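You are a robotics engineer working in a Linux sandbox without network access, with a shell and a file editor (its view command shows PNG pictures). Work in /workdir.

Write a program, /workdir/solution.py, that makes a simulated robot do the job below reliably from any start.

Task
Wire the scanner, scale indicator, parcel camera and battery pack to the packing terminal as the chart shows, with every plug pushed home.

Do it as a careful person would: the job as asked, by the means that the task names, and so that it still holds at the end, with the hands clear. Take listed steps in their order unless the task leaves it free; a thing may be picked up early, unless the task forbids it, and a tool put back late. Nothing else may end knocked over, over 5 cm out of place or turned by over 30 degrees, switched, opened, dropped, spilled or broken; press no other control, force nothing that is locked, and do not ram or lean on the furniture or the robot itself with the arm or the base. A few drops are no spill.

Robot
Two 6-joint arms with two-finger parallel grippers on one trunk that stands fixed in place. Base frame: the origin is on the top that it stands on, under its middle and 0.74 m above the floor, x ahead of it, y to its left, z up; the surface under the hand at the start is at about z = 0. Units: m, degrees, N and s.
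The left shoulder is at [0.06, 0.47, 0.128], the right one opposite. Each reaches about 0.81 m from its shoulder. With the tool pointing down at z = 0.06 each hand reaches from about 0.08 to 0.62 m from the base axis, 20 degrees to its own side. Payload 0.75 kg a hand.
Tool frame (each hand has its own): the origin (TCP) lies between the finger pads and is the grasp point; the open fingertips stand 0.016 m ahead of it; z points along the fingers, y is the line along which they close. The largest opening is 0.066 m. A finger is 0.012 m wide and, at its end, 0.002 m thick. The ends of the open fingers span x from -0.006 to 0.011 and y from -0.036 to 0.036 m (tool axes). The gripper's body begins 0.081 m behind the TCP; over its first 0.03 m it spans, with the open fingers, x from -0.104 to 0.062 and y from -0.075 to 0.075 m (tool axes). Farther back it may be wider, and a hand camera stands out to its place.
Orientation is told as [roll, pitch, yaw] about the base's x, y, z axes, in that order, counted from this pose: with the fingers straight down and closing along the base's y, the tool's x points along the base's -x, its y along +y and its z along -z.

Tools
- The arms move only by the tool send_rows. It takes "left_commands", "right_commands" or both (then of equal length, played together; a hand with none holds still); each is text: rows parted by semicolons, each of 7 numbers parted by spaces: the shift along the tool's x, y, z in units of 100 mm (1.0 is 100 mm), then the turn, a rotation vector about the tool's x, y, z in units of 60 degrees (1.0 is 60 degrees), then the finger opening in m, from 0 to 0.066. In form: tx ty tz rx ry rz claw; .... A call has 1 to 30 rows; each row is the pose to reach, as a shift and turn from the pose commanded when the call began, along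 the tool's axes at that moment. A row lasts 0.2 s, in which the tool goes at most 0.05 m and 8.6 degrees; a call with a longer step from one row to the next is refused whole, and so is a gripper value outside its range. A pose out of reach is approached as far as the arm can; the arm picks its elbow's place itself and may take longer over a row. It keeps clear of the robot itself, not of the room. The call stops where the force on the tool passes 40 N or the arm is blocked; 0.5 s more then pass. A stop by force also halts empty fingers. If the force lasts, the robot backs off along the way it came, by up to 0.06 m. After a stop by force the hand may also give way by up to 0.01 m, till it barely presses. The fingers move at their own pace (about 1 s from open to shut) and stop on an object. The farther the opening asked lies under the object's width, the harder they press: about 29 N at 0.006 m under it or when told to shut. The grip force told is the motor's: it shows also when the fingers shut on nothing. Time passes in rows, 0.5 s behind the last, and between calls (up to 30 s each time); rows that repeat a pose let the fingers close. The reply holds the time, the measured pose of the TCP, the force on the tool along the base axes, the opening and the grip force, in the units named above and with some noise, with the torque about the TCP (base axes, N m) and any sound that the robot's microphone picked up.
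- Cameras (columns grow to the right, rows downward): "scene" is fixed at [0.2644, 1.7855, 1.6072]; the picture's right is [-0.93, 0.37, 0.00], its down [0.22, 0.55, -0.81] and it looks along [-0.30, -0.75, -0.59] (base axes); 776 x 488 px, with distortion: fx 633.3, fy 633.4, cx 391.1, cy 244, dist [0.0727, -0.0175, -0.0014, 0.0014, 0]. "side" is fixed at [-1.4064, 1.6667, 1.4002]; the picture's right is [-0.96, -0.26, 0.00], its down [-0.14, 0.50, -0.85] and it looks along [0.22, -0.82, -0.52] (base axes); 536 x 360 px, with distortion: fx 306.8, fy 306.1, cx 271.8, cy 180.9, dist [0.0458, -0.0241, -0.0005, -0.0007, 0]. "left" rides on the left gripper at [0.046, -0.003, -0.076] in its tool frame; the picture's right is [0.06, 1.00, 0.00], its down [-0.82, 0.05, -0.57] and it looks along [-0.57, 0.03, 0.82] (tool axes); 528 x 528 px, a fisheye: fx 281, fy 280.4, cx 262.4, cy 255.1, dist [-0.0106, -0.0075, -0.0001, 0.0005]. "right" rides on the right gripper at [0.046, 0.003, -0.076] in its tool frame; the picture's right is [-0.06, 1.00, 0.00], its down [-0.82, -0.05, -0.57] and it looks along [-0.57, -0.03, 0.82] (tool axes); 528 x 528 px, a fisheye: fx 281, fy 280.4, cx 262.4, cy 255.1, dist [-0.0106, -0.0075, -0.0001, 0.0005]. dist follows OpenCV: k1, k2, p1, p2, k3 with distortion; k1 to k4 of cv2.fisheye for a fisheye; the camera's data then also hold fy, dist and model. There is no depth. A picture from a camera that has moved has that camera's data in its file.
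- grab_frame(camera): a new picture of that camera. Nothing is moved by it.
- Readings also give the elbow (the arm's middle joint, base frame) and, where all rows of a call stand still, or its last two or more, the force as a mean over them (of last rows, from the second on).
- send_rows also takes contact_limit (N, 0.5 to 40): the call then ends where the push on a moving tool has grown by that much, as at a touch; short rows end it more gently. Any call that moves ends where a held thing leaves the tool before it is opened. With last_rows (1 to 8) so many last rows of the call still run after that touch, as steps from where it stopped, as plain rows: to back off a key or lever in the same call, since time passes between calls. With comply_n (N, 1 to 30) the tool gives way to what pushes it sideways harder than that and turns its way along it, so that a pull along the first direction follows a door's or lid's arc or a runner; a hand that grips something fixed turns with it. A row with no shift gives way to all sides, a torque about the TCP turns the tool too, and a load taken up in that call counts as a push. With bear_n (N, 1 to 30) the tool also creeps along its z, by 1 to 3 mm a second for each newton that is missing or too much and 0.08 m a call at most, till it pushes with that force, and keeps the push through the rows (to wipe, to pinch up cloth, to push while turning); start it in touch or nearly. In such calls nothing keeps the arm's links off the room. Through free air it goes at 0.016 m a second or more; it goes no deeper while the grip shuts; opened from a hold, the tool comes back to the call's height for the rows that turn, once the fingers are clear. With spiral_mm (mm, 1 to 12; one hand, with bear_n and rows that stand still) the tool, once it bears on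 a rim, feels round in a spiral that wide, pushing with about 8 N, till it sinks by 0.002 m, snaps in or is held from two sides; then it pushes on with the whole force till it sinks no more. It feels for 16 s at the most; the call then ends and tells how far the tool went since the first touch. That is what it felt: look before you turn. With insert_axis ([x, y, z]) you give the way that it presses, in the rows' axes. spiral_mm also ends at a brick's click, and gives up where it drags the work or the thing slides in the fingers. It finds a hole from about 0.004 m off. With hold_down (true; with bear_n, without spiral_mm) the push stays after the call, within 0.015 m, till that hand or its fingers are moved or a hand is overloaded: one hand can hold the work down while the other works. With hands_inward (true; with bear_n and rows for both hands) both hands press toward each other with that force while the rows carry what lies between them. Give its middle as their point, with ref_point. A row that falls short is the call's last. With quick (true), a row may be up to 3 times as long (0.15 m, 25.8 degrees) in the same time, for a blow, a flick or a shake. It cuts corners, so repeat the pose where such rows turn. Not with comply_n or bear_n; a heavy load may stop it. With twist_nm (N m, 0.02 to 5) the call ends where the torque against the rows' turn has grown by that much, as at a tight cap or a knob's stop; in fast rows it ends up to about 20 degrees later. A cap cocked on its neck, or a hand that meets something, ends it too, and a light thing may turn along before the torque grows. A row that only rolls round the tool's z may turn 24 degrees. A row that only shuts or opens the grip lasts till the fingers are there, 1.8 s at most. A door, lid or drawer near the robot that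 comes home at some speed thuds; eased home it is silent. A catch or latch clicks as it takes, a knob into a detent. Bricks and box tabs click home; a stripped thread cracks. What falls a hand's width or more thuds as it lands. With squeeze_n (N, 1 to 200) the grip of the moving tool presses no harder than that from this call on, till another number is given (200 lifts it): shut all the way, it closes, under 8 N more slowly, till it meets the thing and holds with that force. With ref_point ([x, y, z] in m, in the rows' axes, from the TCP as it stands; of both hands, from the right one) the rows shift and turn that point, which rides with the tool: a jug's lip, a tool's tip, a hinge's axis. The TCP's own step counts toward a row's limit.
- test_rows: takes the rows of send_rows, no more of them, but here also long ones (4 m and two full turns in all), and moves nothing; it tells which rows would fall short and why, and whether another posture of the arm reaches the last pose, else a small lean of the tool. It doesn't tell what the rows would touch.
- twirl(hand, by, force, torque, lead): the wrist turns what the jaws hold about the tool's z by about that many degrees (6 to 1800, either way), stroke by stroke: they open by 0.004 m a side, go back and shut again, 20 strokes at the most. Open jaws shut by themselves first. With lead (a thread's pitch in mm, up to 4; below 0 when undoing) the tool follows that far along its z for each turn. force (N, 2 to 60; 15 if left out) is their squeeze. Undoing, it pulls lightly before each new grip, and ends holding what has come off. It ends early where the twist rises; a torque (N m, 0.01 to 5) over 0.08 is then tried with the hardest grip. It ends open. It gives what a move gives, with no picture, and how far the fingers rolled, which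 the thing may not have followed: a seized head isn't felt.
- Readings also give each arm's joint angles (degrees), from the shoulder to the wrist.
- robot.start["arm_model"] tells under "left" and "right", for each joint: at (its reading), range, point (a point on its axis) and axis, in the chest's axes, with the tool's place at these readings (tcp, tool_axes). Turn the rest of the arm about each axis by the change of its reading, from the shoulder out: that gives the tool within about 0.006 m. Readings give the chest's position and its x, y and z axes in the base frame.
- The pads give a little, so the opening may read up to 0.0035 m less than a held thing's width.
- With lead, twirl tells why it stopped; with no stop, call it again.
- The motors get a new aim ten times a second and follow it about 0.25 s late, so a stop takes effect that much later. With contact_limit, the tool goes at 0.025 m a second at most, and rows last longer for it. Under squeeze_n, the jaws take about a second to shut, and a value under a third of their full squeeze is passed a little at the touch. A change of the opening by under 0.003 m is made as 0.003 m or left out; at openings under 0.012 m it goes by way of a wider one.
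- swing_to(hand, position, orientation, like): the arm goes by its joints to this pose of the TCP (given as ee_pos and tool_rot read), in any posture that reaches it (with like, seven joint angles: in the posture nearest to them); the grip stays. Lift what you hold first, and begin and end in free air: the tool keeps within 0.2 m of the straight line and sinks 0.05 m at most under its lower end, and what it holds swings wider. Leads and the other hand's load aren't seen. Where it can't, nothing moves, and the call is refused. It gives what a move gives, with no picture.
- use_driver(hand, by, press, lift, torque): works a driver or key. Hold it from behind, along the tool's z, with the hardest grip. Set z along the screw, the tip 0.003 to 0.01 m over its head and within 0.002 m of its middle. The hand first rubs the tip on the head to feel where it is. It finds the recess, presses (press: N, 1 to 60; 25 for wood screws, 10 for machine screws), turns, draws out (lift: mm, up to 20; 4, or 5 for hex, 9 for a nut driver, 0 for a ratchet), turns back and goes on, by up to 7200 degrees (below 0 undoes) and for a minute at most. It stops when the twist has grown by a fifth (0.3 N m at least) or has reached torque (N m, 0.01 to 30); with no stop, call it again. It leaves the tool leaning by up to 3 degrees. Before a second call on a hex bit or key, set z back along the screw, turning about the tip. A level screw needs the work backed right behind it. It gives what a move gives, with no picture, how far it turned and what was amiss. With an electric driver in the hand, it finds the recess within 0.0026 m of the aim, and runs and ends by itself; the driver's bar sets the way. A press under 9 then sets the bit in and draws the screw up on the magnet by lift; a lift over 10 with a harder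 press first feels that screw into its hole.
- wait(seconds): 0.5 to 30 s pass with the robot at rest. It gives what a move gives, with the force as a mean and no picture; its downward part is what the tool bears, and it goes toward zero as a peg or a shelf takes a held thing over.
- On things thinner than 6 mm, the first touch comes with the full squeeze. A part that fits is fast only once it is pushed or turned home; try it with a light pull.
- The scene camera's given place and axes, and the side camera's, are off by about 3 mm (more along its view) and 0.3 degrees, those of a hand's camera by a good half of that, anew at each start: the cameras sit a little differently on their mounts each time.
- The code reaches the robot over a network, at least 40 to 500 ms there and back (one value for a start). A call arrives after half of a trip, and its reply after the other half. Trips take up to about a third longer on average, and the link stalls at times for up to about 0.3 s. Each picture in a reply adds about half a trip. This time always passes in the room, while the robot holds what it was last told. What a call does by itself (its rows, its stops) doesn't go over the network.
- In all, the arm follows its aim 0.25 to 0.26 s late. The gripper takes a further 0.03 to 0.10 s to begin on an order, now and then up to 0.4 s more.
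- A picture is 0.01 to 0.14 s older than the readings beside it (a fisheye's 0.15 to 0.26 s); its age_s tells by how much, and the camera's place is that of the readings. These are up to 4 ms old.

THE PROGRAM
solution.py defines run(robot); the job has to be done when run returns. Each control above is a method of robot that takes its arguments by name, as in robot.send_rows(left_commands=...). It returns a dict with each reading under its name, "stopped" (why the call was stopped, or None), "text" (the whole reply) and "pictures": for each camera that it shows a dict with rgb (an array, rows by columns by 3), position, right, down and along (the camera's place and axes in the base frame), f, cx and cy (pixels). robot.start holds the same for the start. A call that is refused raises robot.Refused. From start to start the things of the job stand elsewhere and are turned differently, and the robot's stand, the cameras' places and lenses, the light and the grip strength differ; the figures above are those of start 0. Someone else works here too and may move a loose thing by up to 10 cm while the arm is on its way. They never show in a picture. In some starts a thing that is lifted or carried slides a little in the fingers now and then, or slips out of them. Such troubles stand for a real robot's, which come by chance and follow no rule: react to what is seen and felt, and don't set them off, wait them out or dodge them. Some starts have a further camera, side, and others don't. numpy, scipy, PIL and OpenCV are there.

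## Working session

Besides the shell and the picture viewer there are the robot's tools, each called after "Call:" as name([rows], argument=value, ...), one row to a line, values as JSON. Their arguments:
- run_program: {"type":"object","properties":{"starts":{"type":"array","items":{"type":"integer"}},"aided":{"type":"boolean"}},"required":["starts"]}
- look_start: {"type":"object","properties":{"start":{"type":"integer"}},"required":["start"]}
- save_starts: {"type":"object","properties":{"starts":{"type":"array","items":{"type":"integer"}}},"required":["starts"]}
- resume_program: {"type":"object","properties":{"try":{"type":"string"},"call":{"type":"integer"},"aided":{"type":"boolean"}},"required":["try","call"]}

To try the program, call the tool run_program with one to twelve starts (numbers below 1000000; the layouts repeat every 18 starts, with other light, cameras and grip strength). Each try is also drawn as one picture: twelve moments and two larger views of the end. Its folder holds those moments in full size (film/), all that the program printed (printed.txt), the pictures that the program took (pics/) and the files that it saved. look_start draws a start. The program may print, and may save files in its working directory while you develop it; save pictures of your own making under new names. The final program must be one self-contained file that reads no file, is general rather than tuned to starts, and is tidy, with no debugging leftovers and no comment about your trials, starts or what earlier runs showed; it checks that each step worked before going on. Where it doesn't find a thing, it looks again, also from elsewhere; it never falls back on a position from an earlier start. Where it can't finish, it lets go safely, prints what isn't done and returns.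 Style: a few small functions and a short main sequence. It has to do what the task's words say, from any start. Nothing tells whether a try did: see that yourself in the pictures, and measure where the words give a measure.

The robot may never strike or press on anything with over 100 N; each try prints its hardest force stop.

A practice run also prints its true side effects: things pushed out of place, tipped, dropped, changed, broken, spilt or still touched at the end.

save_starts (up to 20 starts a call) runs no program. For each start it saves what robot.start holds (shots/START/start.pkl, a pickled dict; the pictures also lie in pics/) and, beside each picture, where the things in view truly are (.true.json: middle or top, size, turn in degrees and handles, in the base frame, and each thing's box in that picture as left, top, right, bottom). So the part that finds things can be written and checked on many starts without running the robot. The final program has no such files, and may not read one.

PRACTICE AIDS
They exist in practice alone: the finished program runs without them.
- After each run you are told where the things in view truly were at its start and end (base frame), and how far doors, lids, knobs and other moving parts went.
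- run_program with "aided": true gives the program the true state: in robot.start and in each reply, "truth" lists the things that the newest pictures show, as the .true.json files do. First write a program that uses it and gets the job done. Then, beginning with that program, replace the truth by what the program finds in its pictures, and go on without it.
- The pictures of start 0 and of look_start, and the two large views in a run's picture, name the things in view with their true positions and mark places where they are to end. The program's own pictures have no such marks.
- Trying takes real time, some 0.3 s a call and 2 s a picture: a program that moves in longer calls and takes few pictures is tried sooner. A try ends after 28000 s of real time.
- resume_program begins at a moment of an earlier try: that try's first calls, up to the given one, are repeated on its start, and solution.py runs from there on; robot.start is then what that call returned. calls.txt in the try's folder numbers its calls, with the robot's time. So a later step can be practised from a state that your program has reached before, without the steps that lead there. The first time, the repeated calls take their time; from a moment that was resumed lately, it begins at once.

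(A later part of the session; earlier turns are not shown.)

View /workdir/view/m0.png

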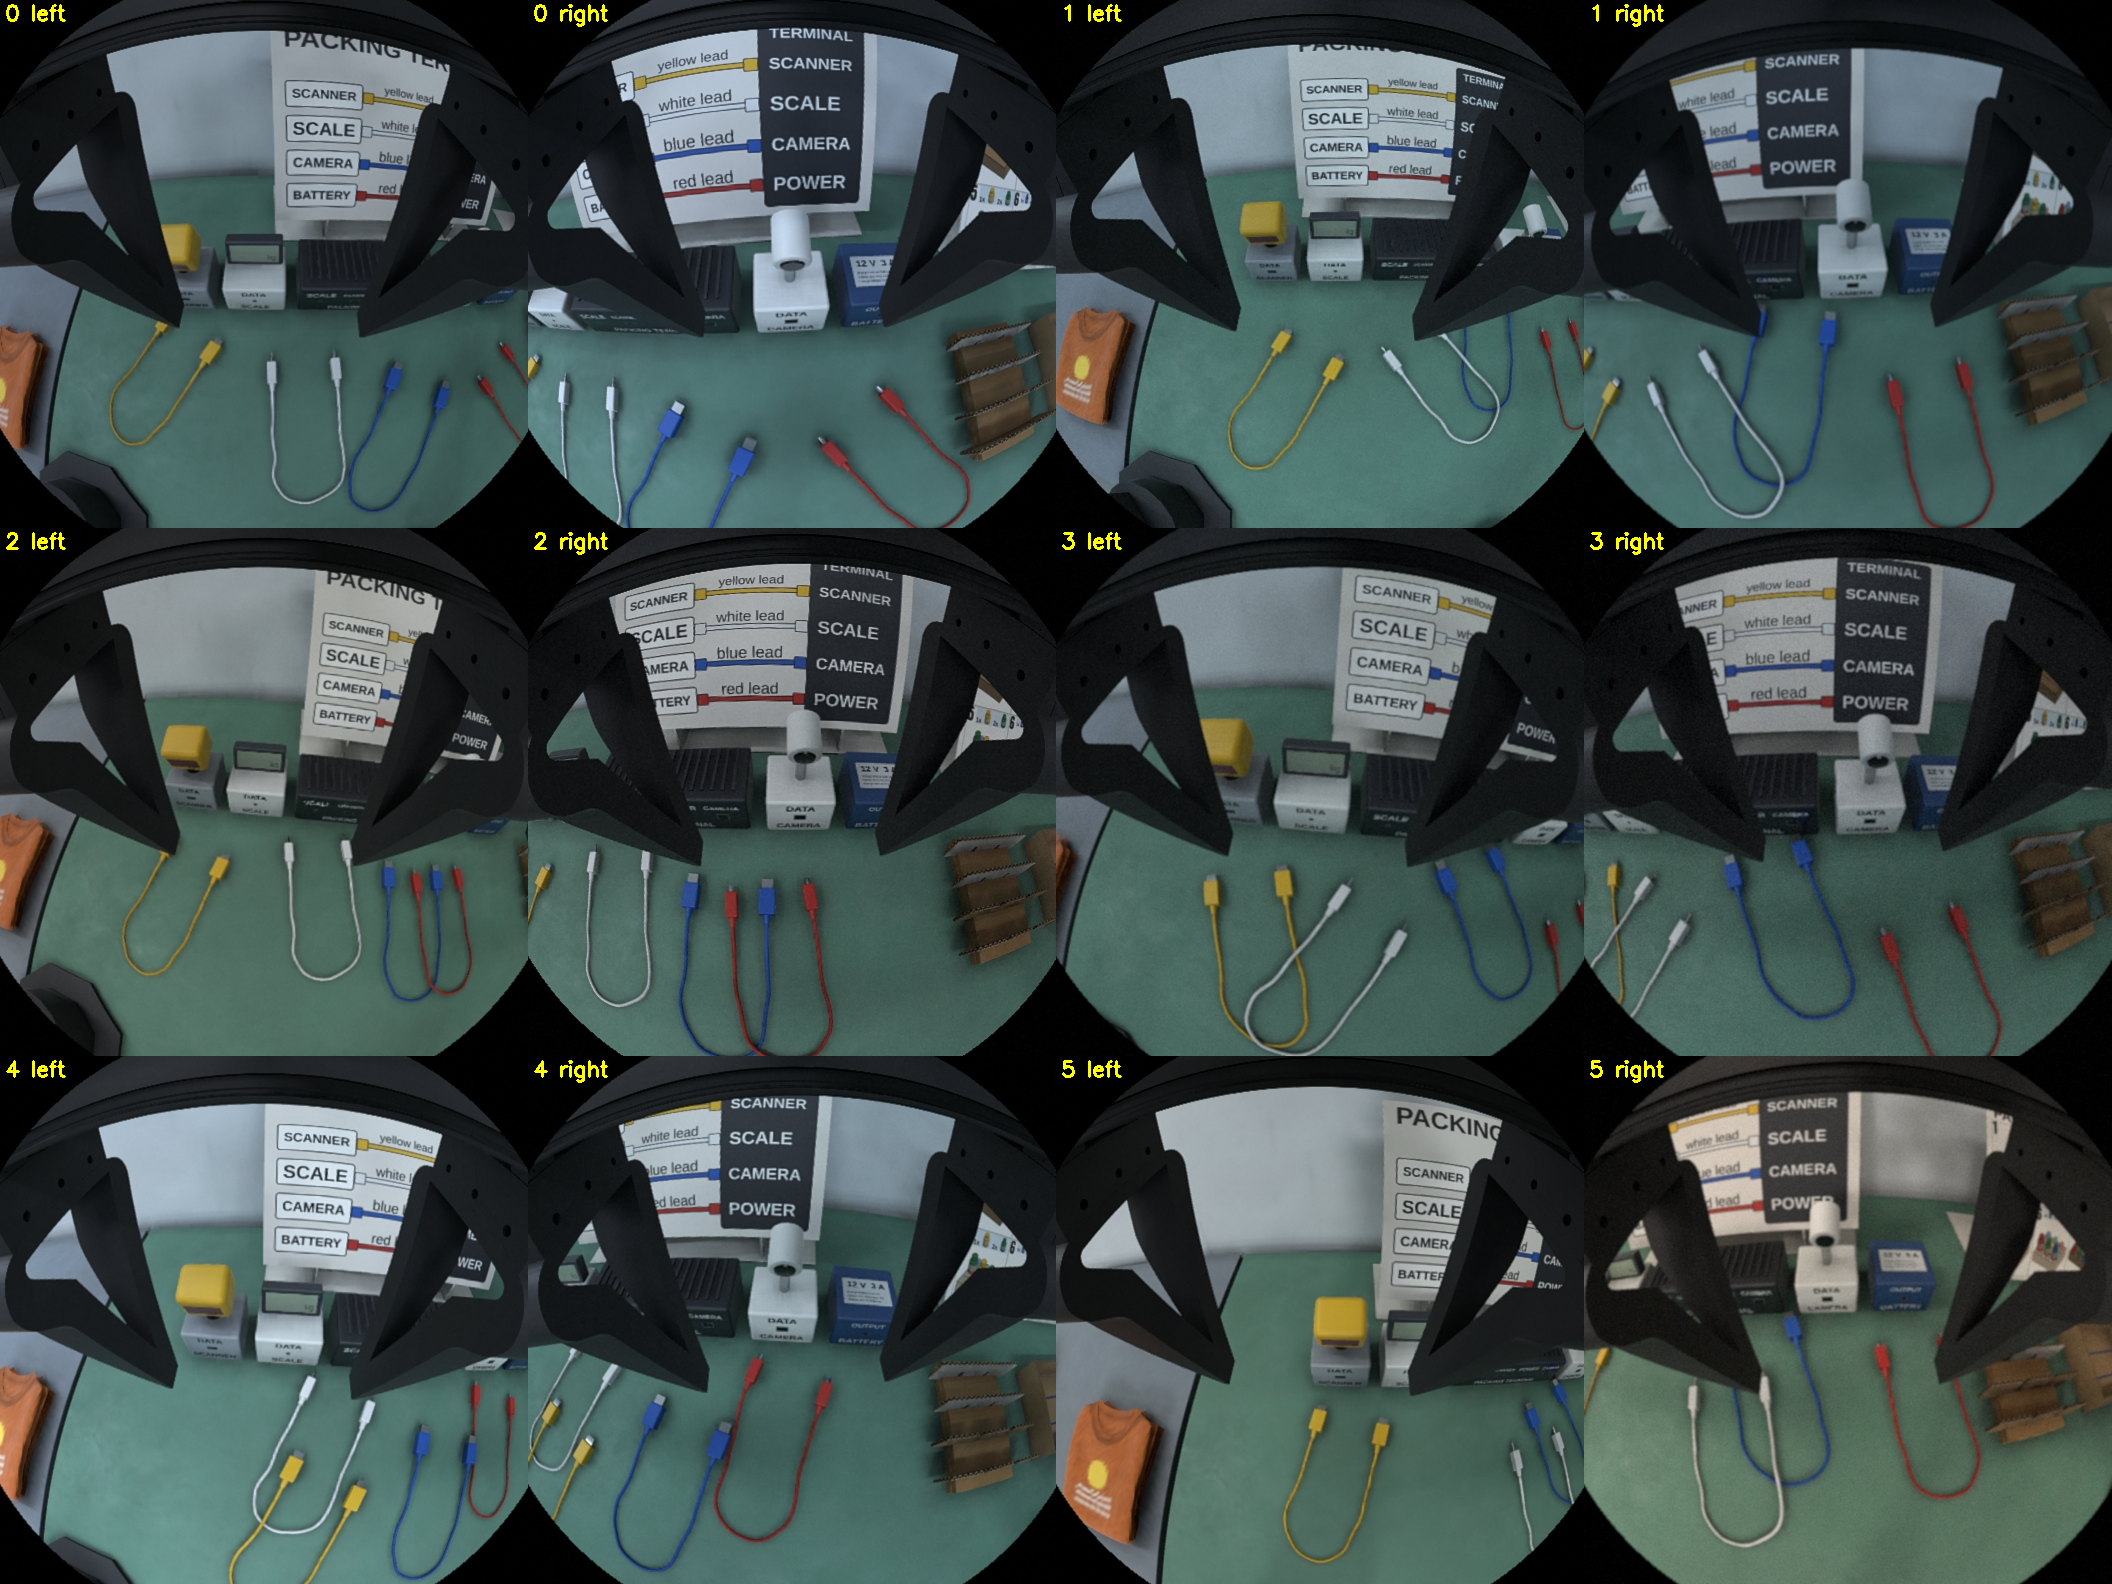

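View /workdir/view/m1.png

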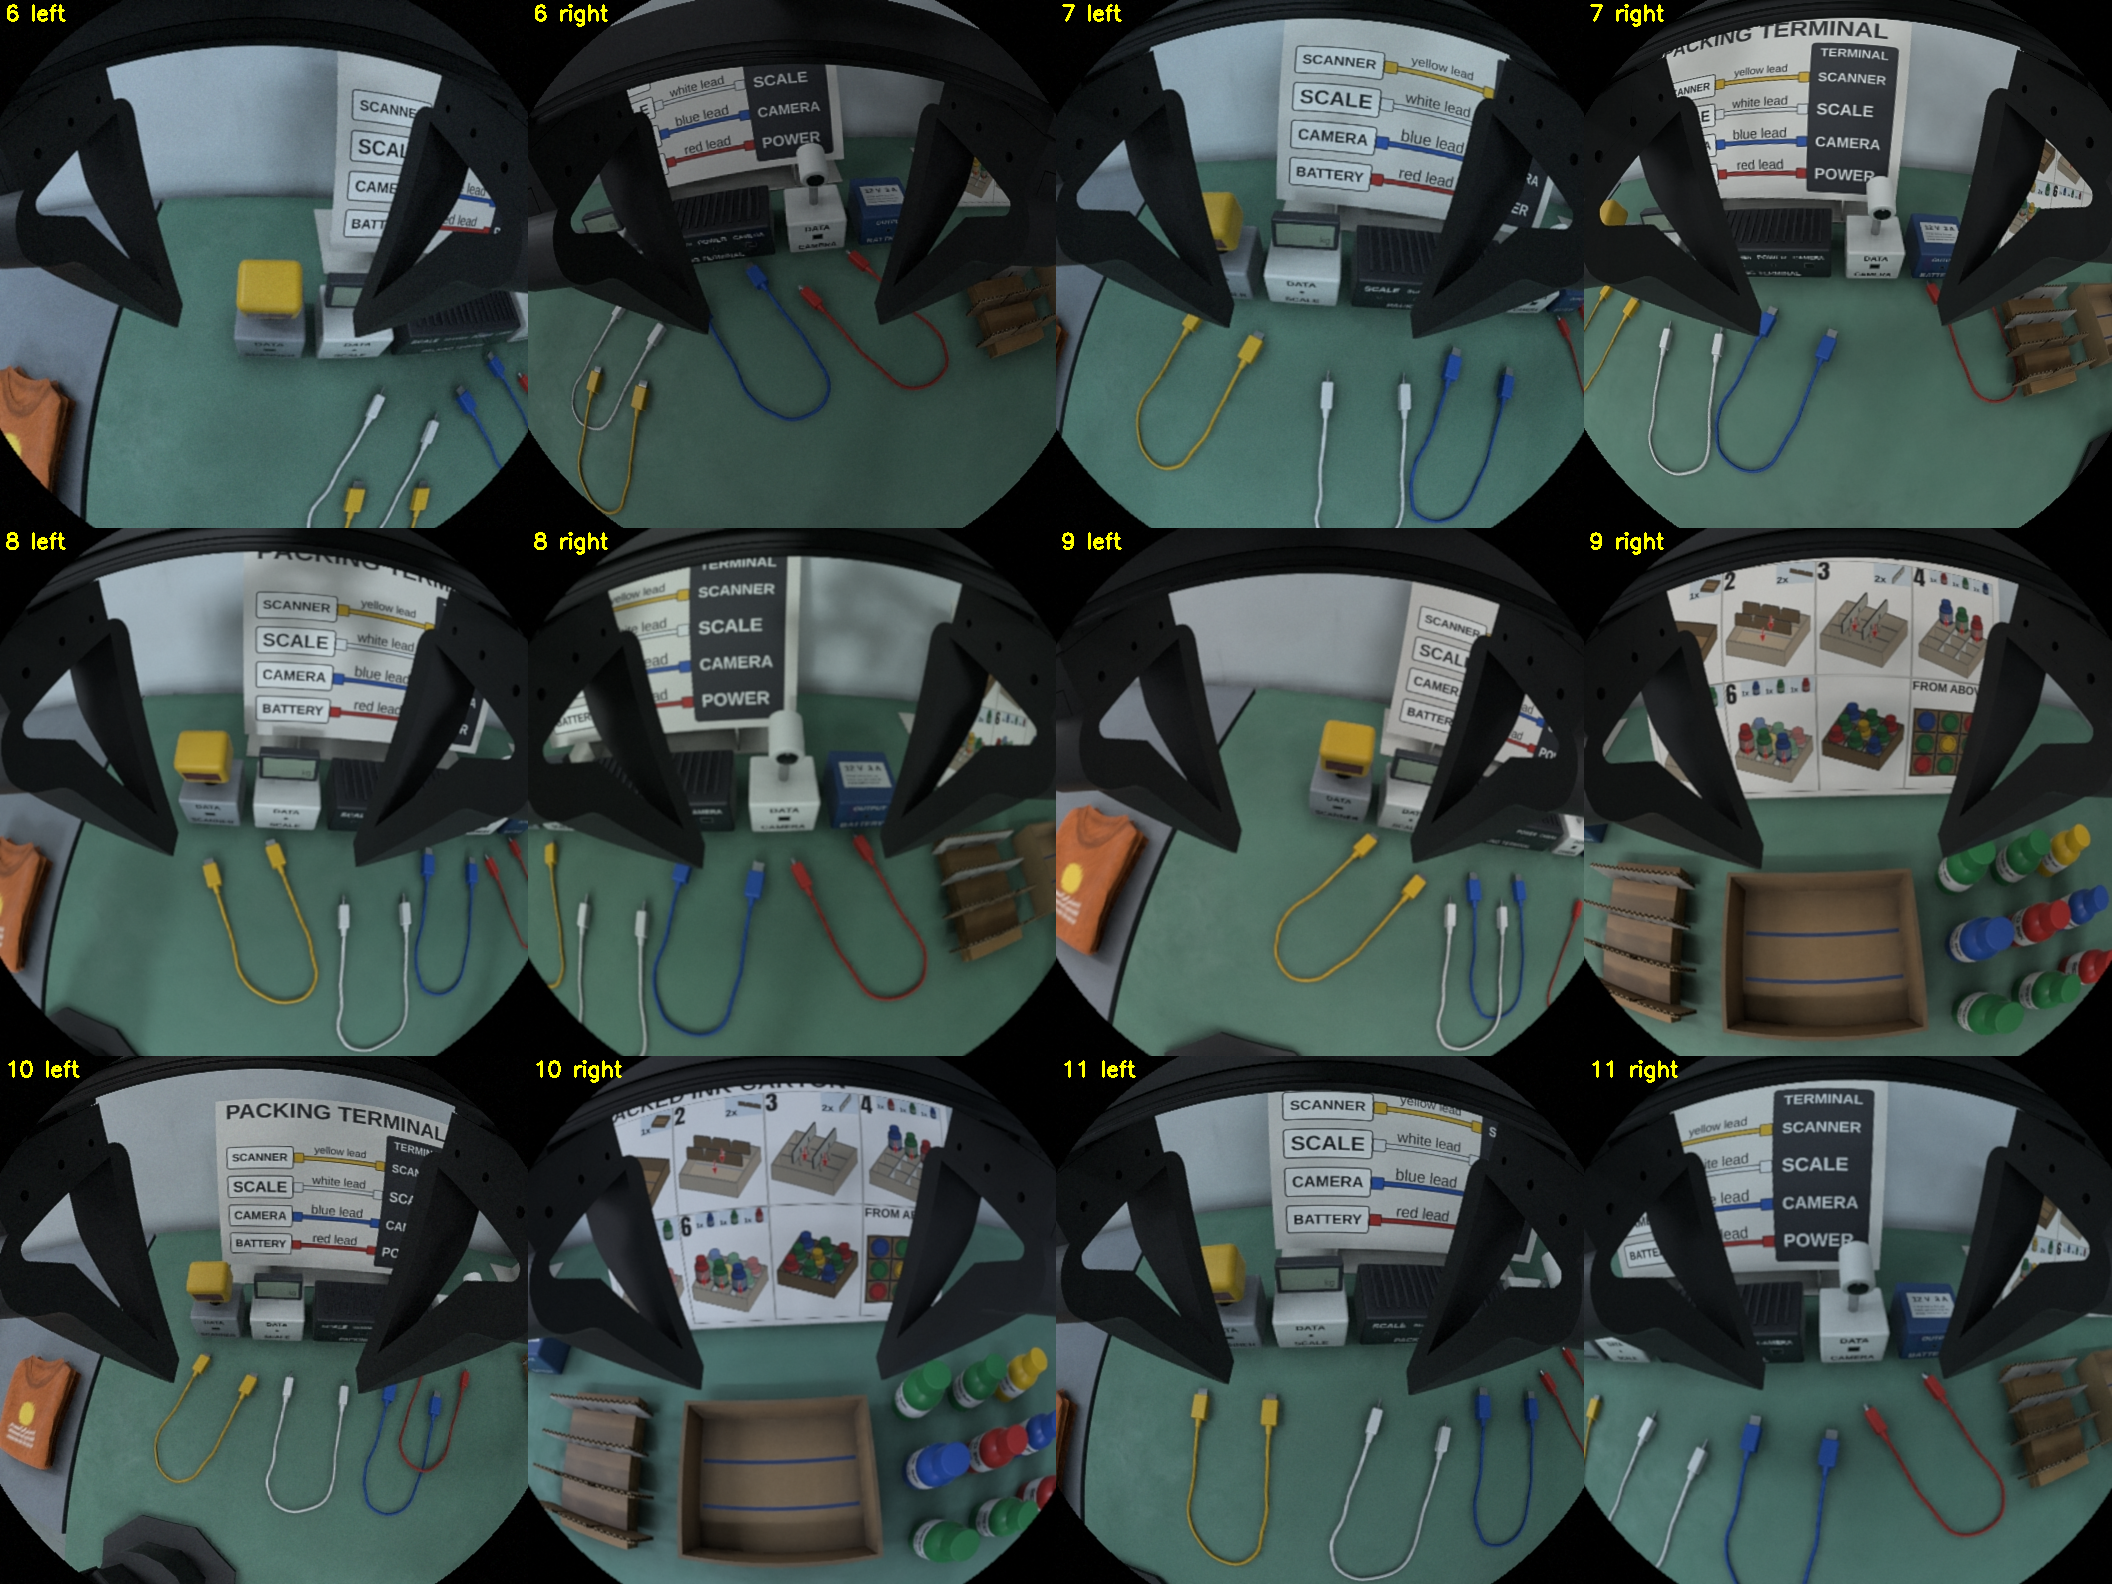

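View /workdir/view/m2.png

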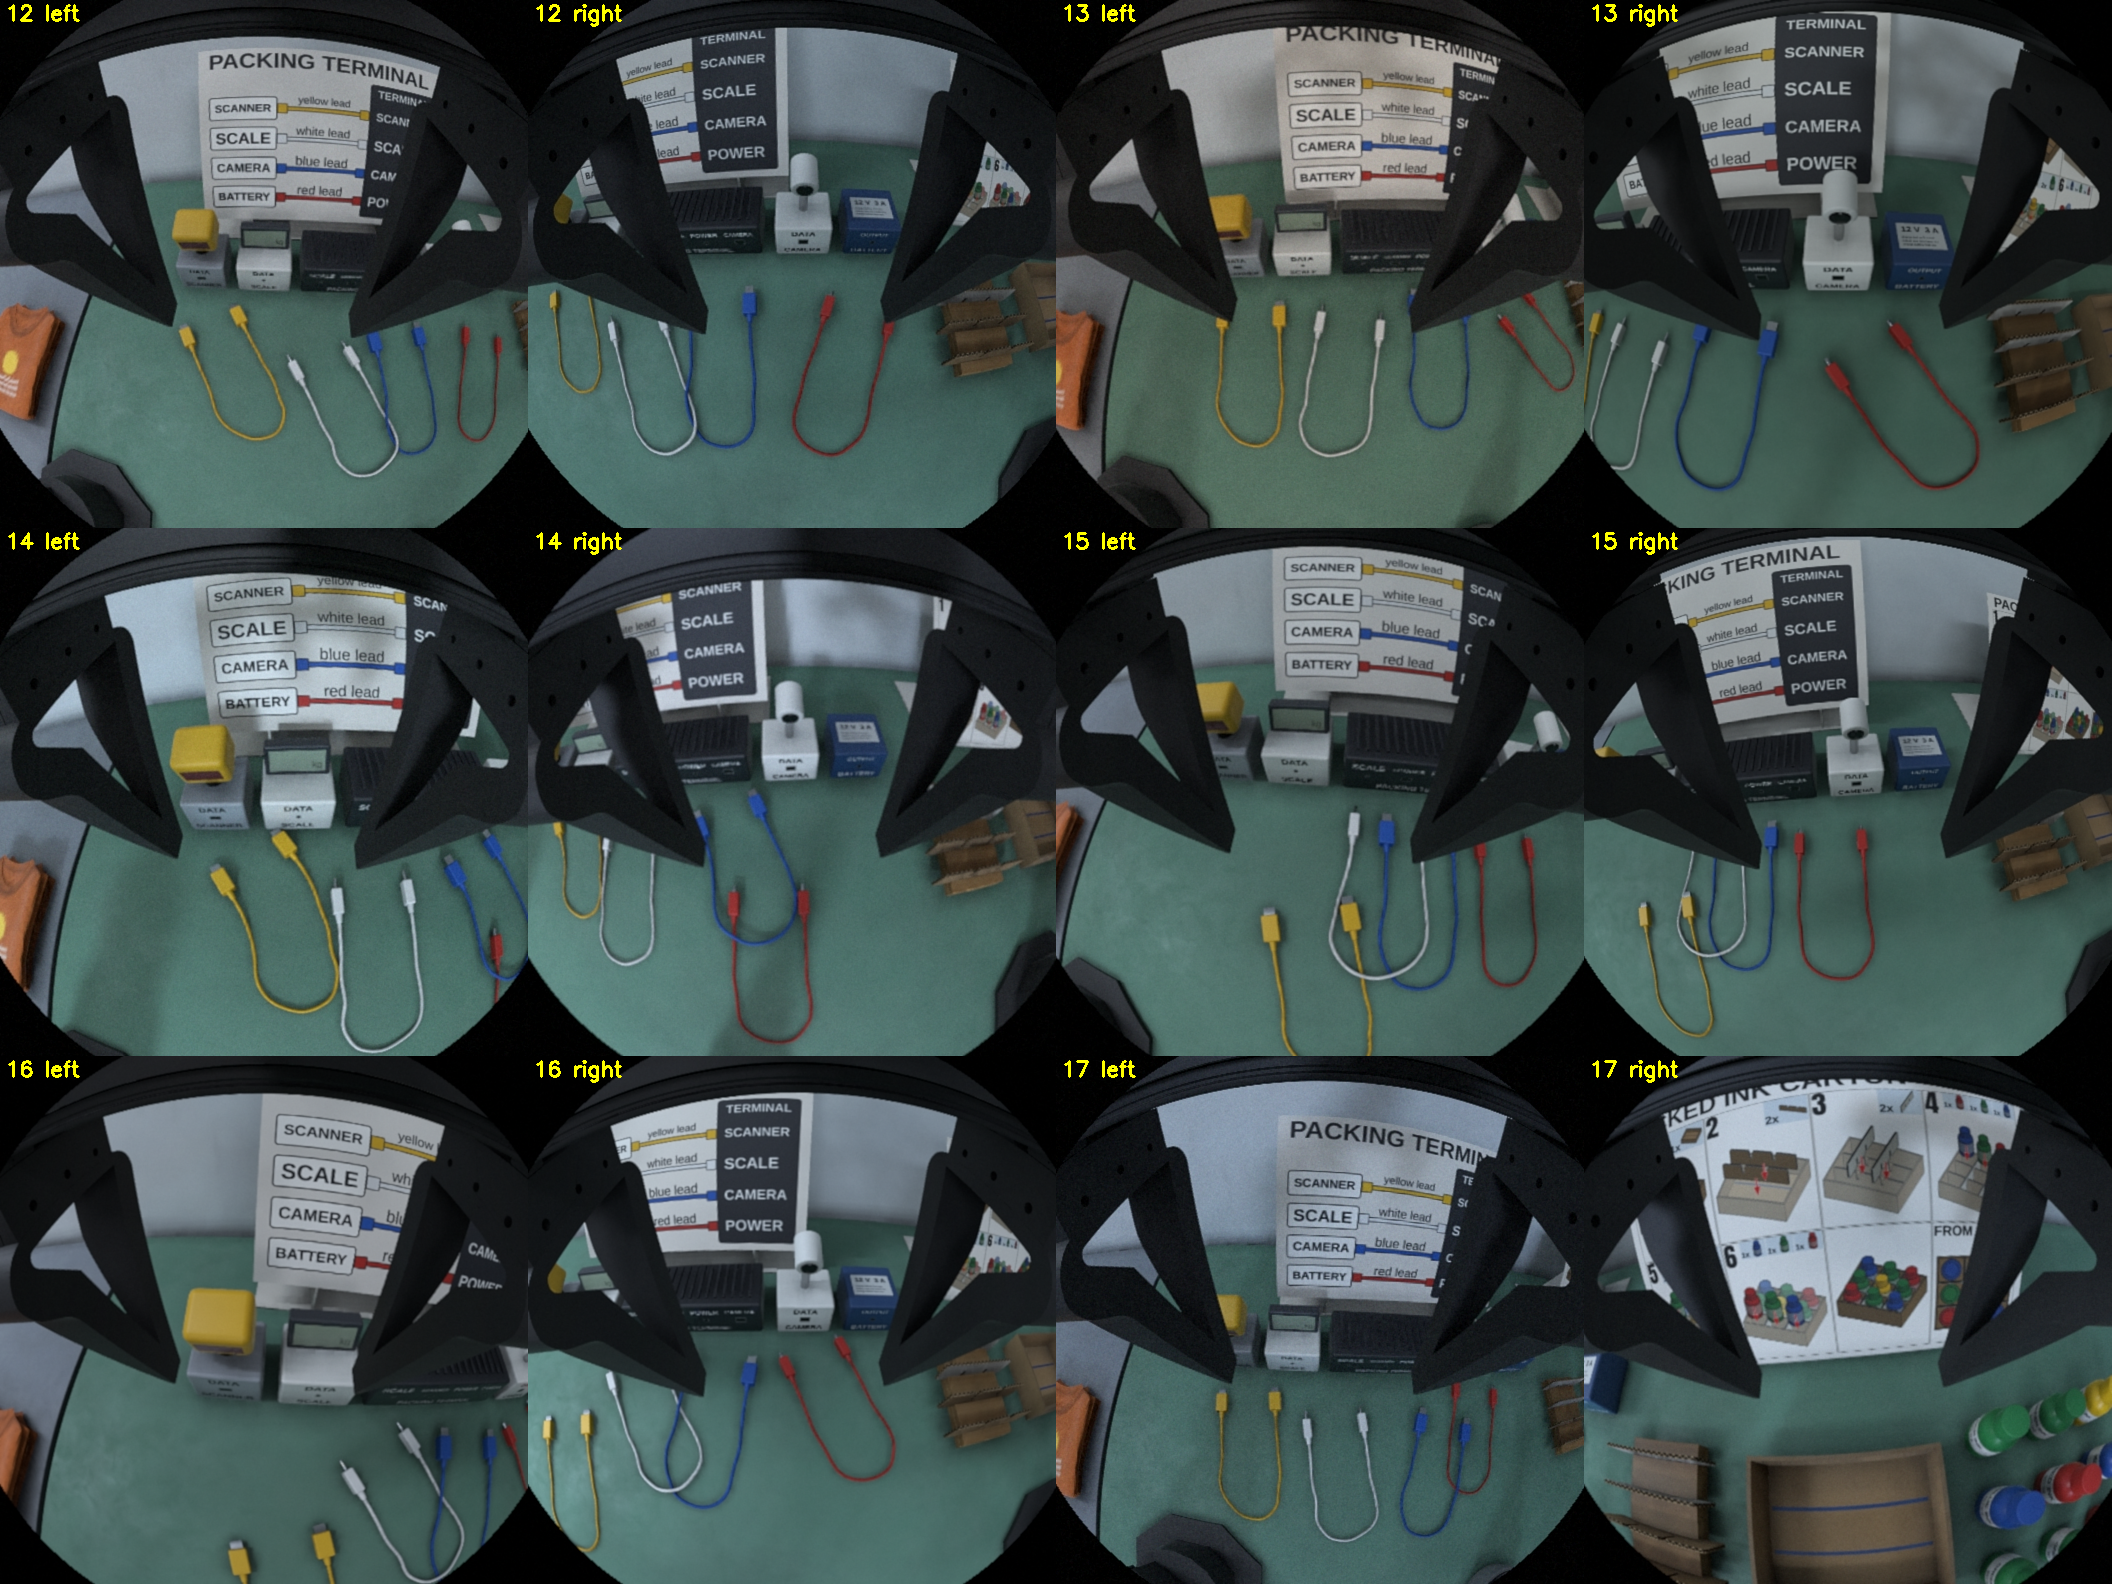

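```bash
cd /workdir; cat > dev/truths.py <<'E'
import json,glob
names=set()
for s in range(18):
    th={}
    for f in glob.glob(f'shots/{s}/pics/*.true.json'):
        for t in json.load(open(f))['things']:
            th[(t['name'],tuple(t['centre']))]=t
            names.add(t['name'])
    print(s, ' | '.join(f"{t['name'][0]} {t['centre'][0]:.3f} {t['centre'][1]:.3f} {t['centre'][2]:.3f} {t.get('yaw')+90:.0f}" for k,t in sorted(th.items()) if 'plug' in t['name'] or 'chart' in t['name']))
print(names)
E
python3 dev/truths.py
```

```text
0 b 0.276 -0.036 0.007 -26 | b 0.314 0.041 0.007 -26 | r 0.277 -0.129 0.007 35 | r 0.327 -0.200 0.007 35 | w 0.330 0.210 0.006 3 | w 0.335 0.124 0.006 3 | w 0.633 0.001 0.165 2 | y 0.353 0.295 0.006 -29 | y 0.395 0.370 0.006 -29
1 b 0.425 -0.064 0.007 -9 | b 0.439 0.021 0.007 -9 | r 0.346 -0.133 0.007 6 | r 0.356 -0.218 0.007 6 | w 0.340 0.154 0.006 34 | w 0.388 0.082 0.006 37 | y 0.326 0.237 0.006 -27 | y 0.365 0.313 0.006 -27
2 b 0.380 -0.058 0.007 -1 | b 0.383 0.028 0.007 -2 | r 0.374 -0.019 0.007 4 | r 0.383 -0.104 0.007 6 | w 0.413 0.179 0.006 8 | w 0.425 0.094 0.006 8 | y 0.375 0.274 0.006 -15 | y 0.397 0.357 0.006 -15
3 b 0.416 0.067 0.007 20 | b 0.446 -0.014 0.007 20 | r 0.329 -0.105 0.007 14 | r 0.350 -0.189 0.007 14 | w 0.342 0.129 0.006 -28 | w 0.391 0.194 0.006 -29 | w 0.686 0.011 0.165 -1 | y 0.374 0.340 0.006 17 | y 0.399 0.259 0.006 16
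4 b 0.338 -0.034 0.007 -15 | b 0.361 0.049 0.007 -15 | r 0.402 -0.147 0.007 -17 | r 0.427 -0.064 0.007 -17 | w 0.408 0.125 0.006 -22 | w 0.439 0.205 0.006 -21 | y 0.293 0.143 0.006 -24 | y 0.329 0.221 0.006 -22
5 b 0.409 0.131 0.007 11 | b 0.446 0.051 0.007 18 | r 0.399 -0.061 0.007 7 | r 0.410 -0.146 0.007 7 | w 0.348 0.175 0.006 7 | w 0.362 0.081 0.006 12 | y 0.399 0.379 0.006 -12 | y 0.417 0.463 0.006 -12
6 b 0.394 0.117 0.007 30 | b 0.436 0.042 0.007 30 | r 0.395 -0.027 0.007 34 | r 0.443 -0.098 0.007 34 | w 0.364 0.180 0.006 -30 | w 0.408 0.255 0.006 -30 | y 0.274 0.199 0.006 -11 | y 0.290 0.283 0.006 -12
7 b 0.364 -0.030 0.007 -21 | b 0.395 0.050 0.007 -21 | r 0.443 -0.185 0.007 17 | r 0.468 -0.267 0.007 17 | w 0.362 0.113 0.006 0 | w 0.363 0.199 0.006 0 | w 0.668 0.071 0.165 -3 | y 0.406 0.289 0.006 -20 | y 0.436 0.369 0.006 -20
8 b 0.404 -0.060 0.007 -12 | b 0.421 0.025 0.007 -12 | r 0.411 -0.112 0.007 21 | r 0.442 -0.192 0.007 21 | w 0.353 0.070 0.006 0 | w 0.353 0.156 0.006 0 | y 0.396 0.324 0.006 23 | y 0.430 0.245 0.006 23
9 b 0.393 0.230 0.007 3 | b 0.397 0.144 0.007 3 | r 0.319 -0.077 0.007 -33 | r 0.365 -0.004 0.007 -33 | w 0.356 0.181 0.006 0 | w 0.356 0.267 0.006 0 | y 0.387 0.320 0.006 -35 | y 0.437 0.391 0.006 -35
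10 b 0.354 0.071 0.007 -18 | b 0.381 0.153 0.007 -18 | r 0.399 -0.005 0.007 -27 | r 0.438 0.072 0.007 -27 | w 0.377 0.228 0.006 -8 | w 0.390 0.314 0.006 -8 | y 0.387 0.375 0.006 -21 | y 0.418 0.456 0.006 -21
11 b 0.359 -0.061 0.007 -11 | b 0.376 0.023 0.007 -11 | r 0.391 -0.115 0.007 25 | r 0.428 -0.193 0.007 25 | w 0.345 0.086 0.006 -21 | w 0.375 0.167 0.006 -21 | y 0.387 0.284 0.006 -3 | y 0.392 0.370 0.006 -3
12 b 0.381 0.061 0.007 9 | b 0.389 -0.022 0.007 4 | r 0.356 -0.208 0.007 -19 | r 0.383 -0.126 0.007 -19 | w 0.338 0.184 0.006 27 | w 0.361 0.101 0.006 27 | y 0.379 0.347 0.006 29 | y 0.421 0.272 0.006 29
13 b 0.401 -0.016 0.007 -8 | b 0.414 0.069 0.007 -8 | r 0.363 -0.094 0.007 32 | r 0.409 -0.167 0.007 32 | w 0.378 0.127 0.006 -11 | w 0.394 0.211 0.006 -11 | y 0.399 0.356 0.006 2 | y 0.402 0.270 0.006 2
14 b 0.398 0.035 0.007 22 | b 0.429 -0.045 0.007 22 | r 0.289 -0.101 0.007 -1 | r 0.290 -0.015 0.007 -1 | w 0.379 0.192 0.006 3 | w 0.383 0.107 0.006 3 | w 0.674 0.146 0.165 -1 | y 0.400 0.323 0.006 35 | y 0.449 0.252 0.006 35
15 b 0.409 0.032 0.007 0 | b 0.409 0.118 0.007 0 | r 0.394 -0.095 0.007 -1 | r 0.395 -0.009 0.007 -1 | w 0.415 0.072 0.006 -2 | w 0.418 0.158 0.006 -2 | y 0.282 0.238 0.006 15 | y 0.304 0.155 0.006 15
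16 b 0.402 -0.019 0.007 -7 | b 0.412 0.067 0.007 -8 | r 0.411 -0.069 0.007 21 | r 0.441 -0.149 0.007 21 | w 0.383 0.192 0.006 31 | w 0.427 0.118 0.006 31 | w 0.679 0.105 0.165 -3 | y 0.287 0.304 0.006 15 | y 0.309 0.221 0.006 15
17 b 0.309 0.042 0.007 -15 | b 0.333 0.125 0.007 -16 | r 0.370 -0.037 0.007 -14 | r 0.389 0.047 0.007 -14 | w 0.327 0.308 0.006 7 | w 0.338 0.223 0.006 7 | y 0.356 0.445 0.006 6 | y 0.366 0.360 0.006 6
{'red plug', 'blue plug', 'short divider strip', 'yellow plug', 'strip stand', 'blue lead', 'white plug', 'wiring chart', 'red lead', 'ink carton', 'long divider strip', 'blue ink bottle', 'ink carton leaflet', 'green ink bottle', 'white lead', 'yellow lead'}
```

```bash
cd /workdir; cat > solution.py <<'E'
import numpy as np, pickle, os, sys
from scipy.spatial.transform import Rotation as Rot
R0=np.diag([-1.,1,-1])
def rot(rpy): return Rot.from_euler('xyz',rpy,degrees=True).as_matrix()@R0
def run(robot):
    print(os.getcwd(), os.listdir('.'), sys.version, [m for m in dir(robot) if not m.startswith('_')])
    log=[]
    def rec(tag,r):
        print('==',tag); print(r['text']); print(list(r.keys()), list(r.get('pictures',{}).keys()))
        log.append((tag,r))
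    for hand,ys in (('left',(0.30,0.2,0.1,0.04,-0.02)),):
        r=robot.swing_to(hand='right',position=[0.3,-0.3,0.25],orientation=[0,0,0]); rec('park',r)
        for y in ys:
            r=robot.swing_to(hand=hand,position=[0.36,y,0.07],orientation=[0,-40,0]); rec(f'{hand} {y}',r)
            r=robot.grab_frame(camera=hand); rec('pic',r)
    r=robot.send_rows(left_commands='0 0 -0.3 0 0 0 0.03; 0 0 -0.6 0 0 0 0.03'); rec('rows',r)
    r=robot.swing_to(hand='left',position=[0.3,0.3,0.25],orientation=[0,0,0]); rec('park',r)
    for y in (-0.2,-0.1,0.0,0.06):
        r=robot.swing_to(hand='right',position=[0.36,y,0.07],orientation=[0,-40,0]); rec(f'right {y}',r)
        r=robot.grab_frame(camera='right'); rec('pic',r)
    pickle.dump(log,open('log.pkl','wb'))
E
```

```text
(no output)
```

Call:
run_program(starts=[0], aided=true)

```text
start 0: the program ran to its end; ended at 19 s after 21 calls; force stops 0; side effects: none; picture: runs/002_start0/film.png
truly, at the start (base frame, m): yellow lead middle [0.276, 0.386, 0.003]; yellow plug middle [0.395, 0.37, 0.006], turned -119.0 degrees; yellow plug middle [0.353, 0.295, 0.006], turned -119.0 degrees; white lead middle [0.219, 0.161, 0.003]; white plug middle [0.33, 0.21, 0.006], turned -87.0 degrees; white plug middle [0.335, 0.124, 0.006], turned -87.0 degrees; blue lead middle [0.193, 0.053, 0.003]; blue plug middle [0.314, 0.041, 0.007], turned -116.0 degrees; blue plug middle [0.276, -0.036, 0.007], turned -116.0 degrees; red lead middle [0.211, -0.229, 0.003]; red plug middle [0.277, -0.129, 0.007], turned -55.0 degrees; red plug middle [0.327, -0.2, 0.007], turned -55.0 degrees; wiring chart middle [0.633, 0.001, 0.165], turned -88.0 degrees; short divider strip middle [0.33, -0.35, 0.033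], turned -90.0 degrees; short divider strip middle [0.374, -0.35, 0.033], turned -90.0 degrees; long divider strip middle [0.286, -0.35, 0.033], turned -90.0 degrees
truly, at the end (base frame, m): yellow lead middle [0.276, 0.386, 0.003]; yellow plug middle [0.395, 0.37, 0.006], turned -119.0 degrees; yellow plug middle [0.353, 0.295, 0.006], turned -119.0 degrees; white lead middle [0.219, 0.161, 0.003]; white plug middle [0.33, 0.21, 0.006], turned -87.0 degrees; white plug middle [0.335, 0.124, 0.006], turned -87.0 degrees; blue lead middle [0.193, 0.053, 0.003]; blue plug middle [0.314, 0.041, 0.007], turned -116.0 degrees; blue plug middle [0.276, -0.036, 0.007], turned -116.0 degrees; wiring chart middle [0.633, 0.001, 0.165], turned -88.0 degrees; short divider strip middle [0.374, -0.35, 0.033], turned -90.0 degrees; short divider strip middle [0.33, -0.35, 0.033], turned -90.0 degrees; strip stand middle [0.308, -0.35, 0.011], turned -90.0 degrees; long divider strip middle [0.286, -0.35, 0.033], turned -90.0 degrees; long divider strip middle [0.242, -0.35, 0.033], turned -90.0 degrees; folded orange t-shirt middle [0.24, 0.685, 0.031], turned -89.0 degrees
ht_ft_force', 'right_ft_torque', 'right_width', 'right_finger_force', 'right_joint angles', 'right_elbow', 'chest position', 'chest axes', 'truth', 'pictures'] []
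== pic
taken
['stopped', 'text', 'taken', 'truth', 'pictures'] ['right']
== right 0.0
clock: 17.1
left_ee_pos: [0.3003, 0.2982, 0.2435]
left_tool_rot: [0.7, 0.8, 0.0]
left_ft_force: [4.6, -4.1, 2.2]
left_ft_torque: [0.0, -0.11, 0.12]
left_width: 0.0299
left_finger_force: 0.0
left_joint angles: [35.6, -11.3, 0.0, 99.6, -0.1, 92.9, 35.5]
left_elbow: [0.059, 0.47, 0.434]
right_ee_pos: [0.3591, -0.0061, 0.059]
right_tool_rot: [-1.6, -39.3, 0.7]
right_ft_force: [-4.7, -12.3, 0.7]
right_ft_torque: [0.13, -0.05, 0.0]
right_width: 0.0659
right_finger_force: 0.1
right_joint angles: [69.8, 36.1, 0.0, 77.9, -43.9, 60.2, 90.3]
right_elbow: [0.138, -0.259, 0.336]
chest position: [0.0001, 0.0001, 0.1279]
chest axes: [[1.0, 0.0, 0.0], [0.0, 1.0, 0.0], [0.0, 0.0, 1.0]]
['stopped', 'text', 'clock', 'left_ee_pos', 'left_tool_rot', 'left_ft_force', 'left_ft_torque', 'left_width', 'left_finger_force', 'left_joint angles', 'left_elbow', 'right_ee_pos', 'right_tool_rot', 'right_ft_force', 'right_ft_torque', 'right_width', 'right_finger_force', 'right_joint angles', 'right_elbow', 'chest position', 'chest axes', 'truth', 'pictures'] []
== pic
taken
['stopped', 'text', 'taken', 'truth', 'pictures'] ['right']
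== right 0.06
clock: 18.6
left_ee_pos: [0.3002, 0.2983, 0.2435]
left_tool_rot: [0.7, 0.8, 0.0]
left_ft_force: [3.8, -4.4, 0.8]
left_ft_torque: [0.0, -0.08, 0.08]
left_width: 0.0299
left_finger_force: 0.0
left_joint angles: [35.6, -11.4, 0.0, 99.6, -0.1, 92.9, 35.5]
left_elbow: [0.059, 0.47, 0.434]
right_ee_pos: [0.36, 0.0544, 0.0575]
right_tool_rot: [-1.7, -39.3, 0.7]
right_ft_force: [-5.1, -17.4, 0.7]
right_ft_torque: [0.12, -0.08, 0.03]
right_width: 0.0659
right_finger_force: 0.0
right_joint angles: [71.8, 48.7, 0.0, 54.7, -40.5, 69.5, 84.0]
right_elbow: [0.1422, -0.2189, 0.281]
chest position: [0.0001, 0.0001, 0.1279]
chest axes: [[1.0, 0.0, 0.0], [0.0, 1.0, 0.0], [0.0, 0.0, 1.0]]
['stopped', 'text', 'clock', 'left_ee_pos', 'left_tool_rot', 'left_ft_force', 'left_ft_torque', 'left_width', 'left_finger_force', 'left_joint angles', 'left_elbow', 'right_ee_pos', 'right_tool_rot', 'right_ft_force', 'right_ft_torque', 'right_width', 'right_finger_force', 'right_joint angles', 'right_elbow', 'chest position', 'chest axes', 'truth', 'pictures'] []
== pic
taken
['stopped', 'text', 'taken', 'truth', 'pictures'] ['right']
```

```bash
cd /workdir; ls -R runs | head -60; head -c 1500 runs/002_start0/printed.txt; cat runs/002_start0/calls.txt | cut -c1-200
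```

```text
runs:
002_start0

runs/002_start0:
calls.txt
film
film.png
log.pkl
pics
printed.txt
solution.py

runs/002_start0/film:
00_0s.png
01_0s.png
02_5s.png
03_5s.png
04_5s.png
05_11s.png
06_11s.png
07_16s.png
08_16s.png
09_16s.png
10_19s.png
11_19s.png

runs/002_start0/pics:
000_left.json
000_left.png
000_right.json
000_right.png
000_scene.json
000_scene.png
000_side.json
000_side.png
003_left.json
003_left.png
006_left.json
006_left.png
008_left.json
008_left.png
010_left.json
010_left.png
012_left.json
012_left.png
017_right.json
017_right.png
020_right.json
020_right.png
022_right.json
022_right.png
024_right.json
024_right.png
/workdir/runs/002_start0 ['.link', 'solution.py', 'printed.txt', 'pics'] 3.13.15 (main, Aug  5 2026, 12:25:43) [GCC 15.3.0] ['Refused', 'start']
== park
clock: 1.7
left_ee_pos: [0.2924, 0.1993, 0.2978]
left_tool_rot: [0.8, 0.6, -0.3]
left_ft_force: [-0.3, 0.0, -2.4]
left_ft_torque: [-0.07, -0.09, -0.05]
left_width: 0.0659
left_finger_force: 0.2
left_joint angles: [49.4, 1.8, 0.0, 74.4, 0.0, 104.8, 49.0]
left_elbow: [0.105, 0.4179, 0.426]
right_ee_pos: [0.3009, -0.2978, 0.2445]
right_tool_rot: [-0.6, 0.9, 0.2]
right_ft_force: [6.5, 7.0, 4.9]
right_ft_torque: [-0.09, 0.05, -0.11]
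right_width: 0.0659
right_finger_force: 0.1
right_joint angles: [35.5, -11.2, 0.0, 99.2, 0.1, 93.1, 35.3]
right_elbow: [0.0599, -0.4701, 0.4341]
chest position: [0.0001, 0.0001, 0.1279]
chest axes: [[1.0, 0.0, 0.0], [0.0, 1.0, 0.0], [0.0, 0.0, 1.0]]
['stopped', 'text', 'clock', 'left_ee_pos', 'left_tool_rot', 'left_ft_force', 'left_ft_torque', 'left_width', 'left_finger_force', 'left_joint angles', 'left_elbow', 'right_ee_pos', 'right_tool_rot', 'right_ft_force', 'right_ft_torque', 'right_width', 'right_finger_force', 'right_joint angles', 'right_elbow', 'chest position', 'chest axes', 'truth', 'pictures'] []
== left 0.3
clock: 4.0
left_ee_pos: [0.3579, 0.3004, 0.0634]
left_tool_rot: [0.9, -39.1, -0.8]
left_ft_force: [4.8, -5.7, -2.0]
left_ft_torque: [0.12, 0.09, 0.03]
left_width: 0.0659
left_finger_force: 0.0
left_joint angles: [44.9, -5.2, 0.0, 140.7, -63.0, 30.3, 96.6]
left_elbow: [0.0831, 0.4469, 01 1.7 s swing_to
2 4.0 s swing_to
3 4.1 s grab_frame
4 5.3 s swing_to
5 5.5 s grab_frame
6 6.7 s swing_to
7 6.8 s grab_frame
8 8.0 s swing_to
9 8.1 s grab_frame
10 9.4 s swing_to
11 9.5 s grab_frame
12 10.6 s send_rows
13 12.3 s swing_to
14 14.2 s swing_to
15 14.4 s grab_frame
16 15.6 s swing_to
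17 15.8 s grab_frame
18 17.1 s swing_to
19 17.3 s grab_frame
20 18.6 s swing_to
21 18.7 s grab_frame
```

View /workdir/runs/002_start0/film.png

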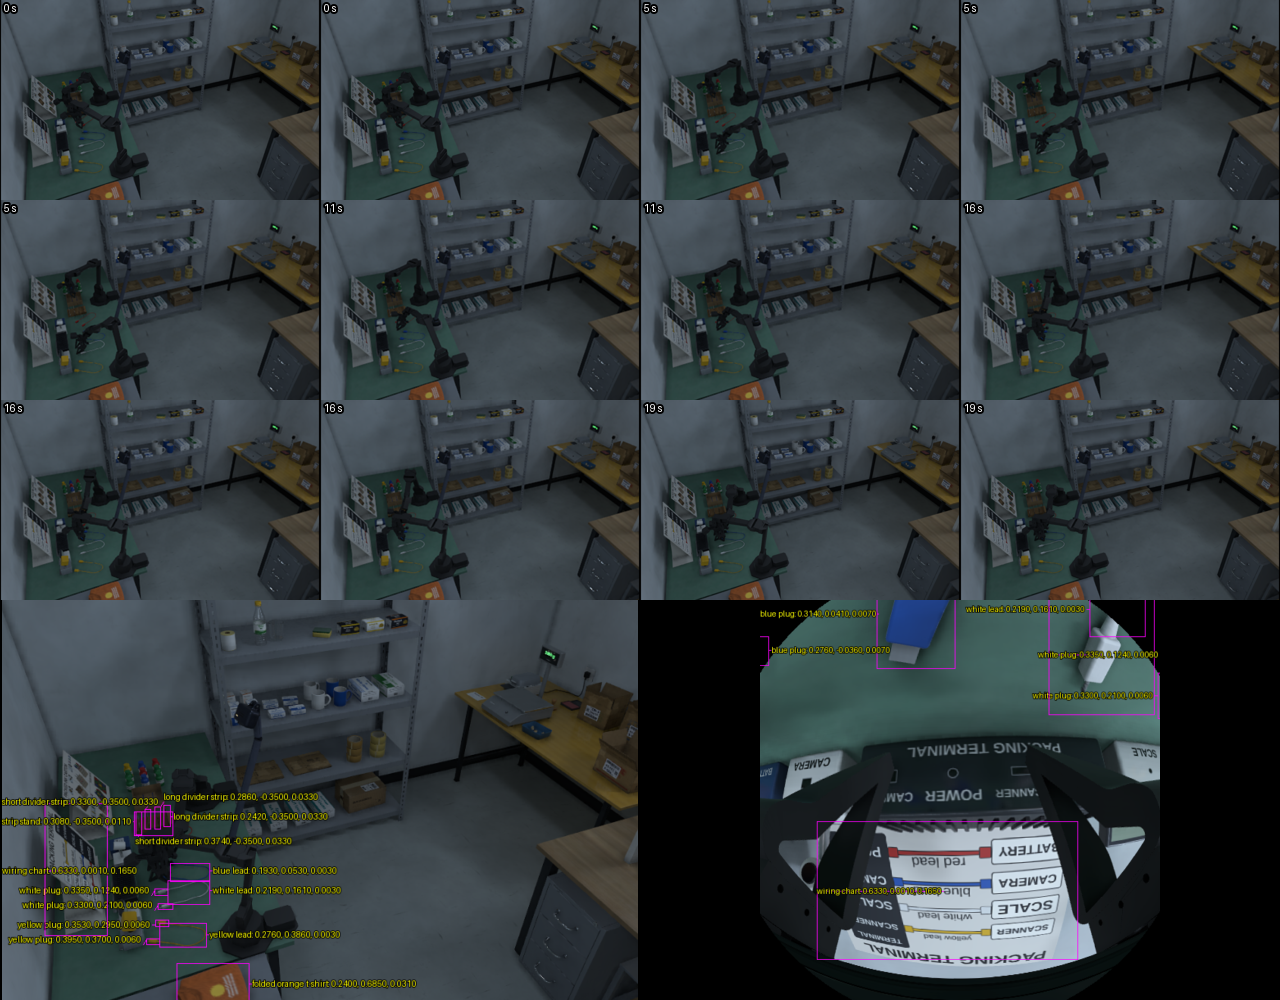

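```bash
cd /workdir; cat > dev/mont.py <<'E'
import sys,cv2,numpy as np
# mont.py out cols scale gamma files...
out,cols,sc,g=sys.argv[1],int(sys.argv[2]),float(sys.argv[3]),float(sys.argv[4])
ims=[]
for f in sys.argv[5:]:
    im=cv2.imread(f)
    if 'left' in f or 'right' in f: im=im[::-1,::-1].copy()
    im=(255*(im/255.)**g).astype(np.uint8)
    im=cv2.resize(im,None,fx=sc,fy=sc,interpolation=cv2.INTER_CUBIC)
    cv2.putText(im,f.split('/')[-1][:-4],(5,20),0,0.6,(0,255,255),2)
    ims.append(im)
while len(ims)%cols: ims.append(ims[0]*0)
cv2.imwrite(out,np.vstack([np.hstack(ims[i:i+cols]) for i in range(0,len(ims),cols)]))
E
P=runs/002_start0/pics; python3 dev/mont.py view/a.png 3 1.2 0.7 $P/003_left.png $P/006_left.png $P/008_left.png $P/010_left.png $P/020_right.png $P/017_right.png
```

```text
(no output)
```

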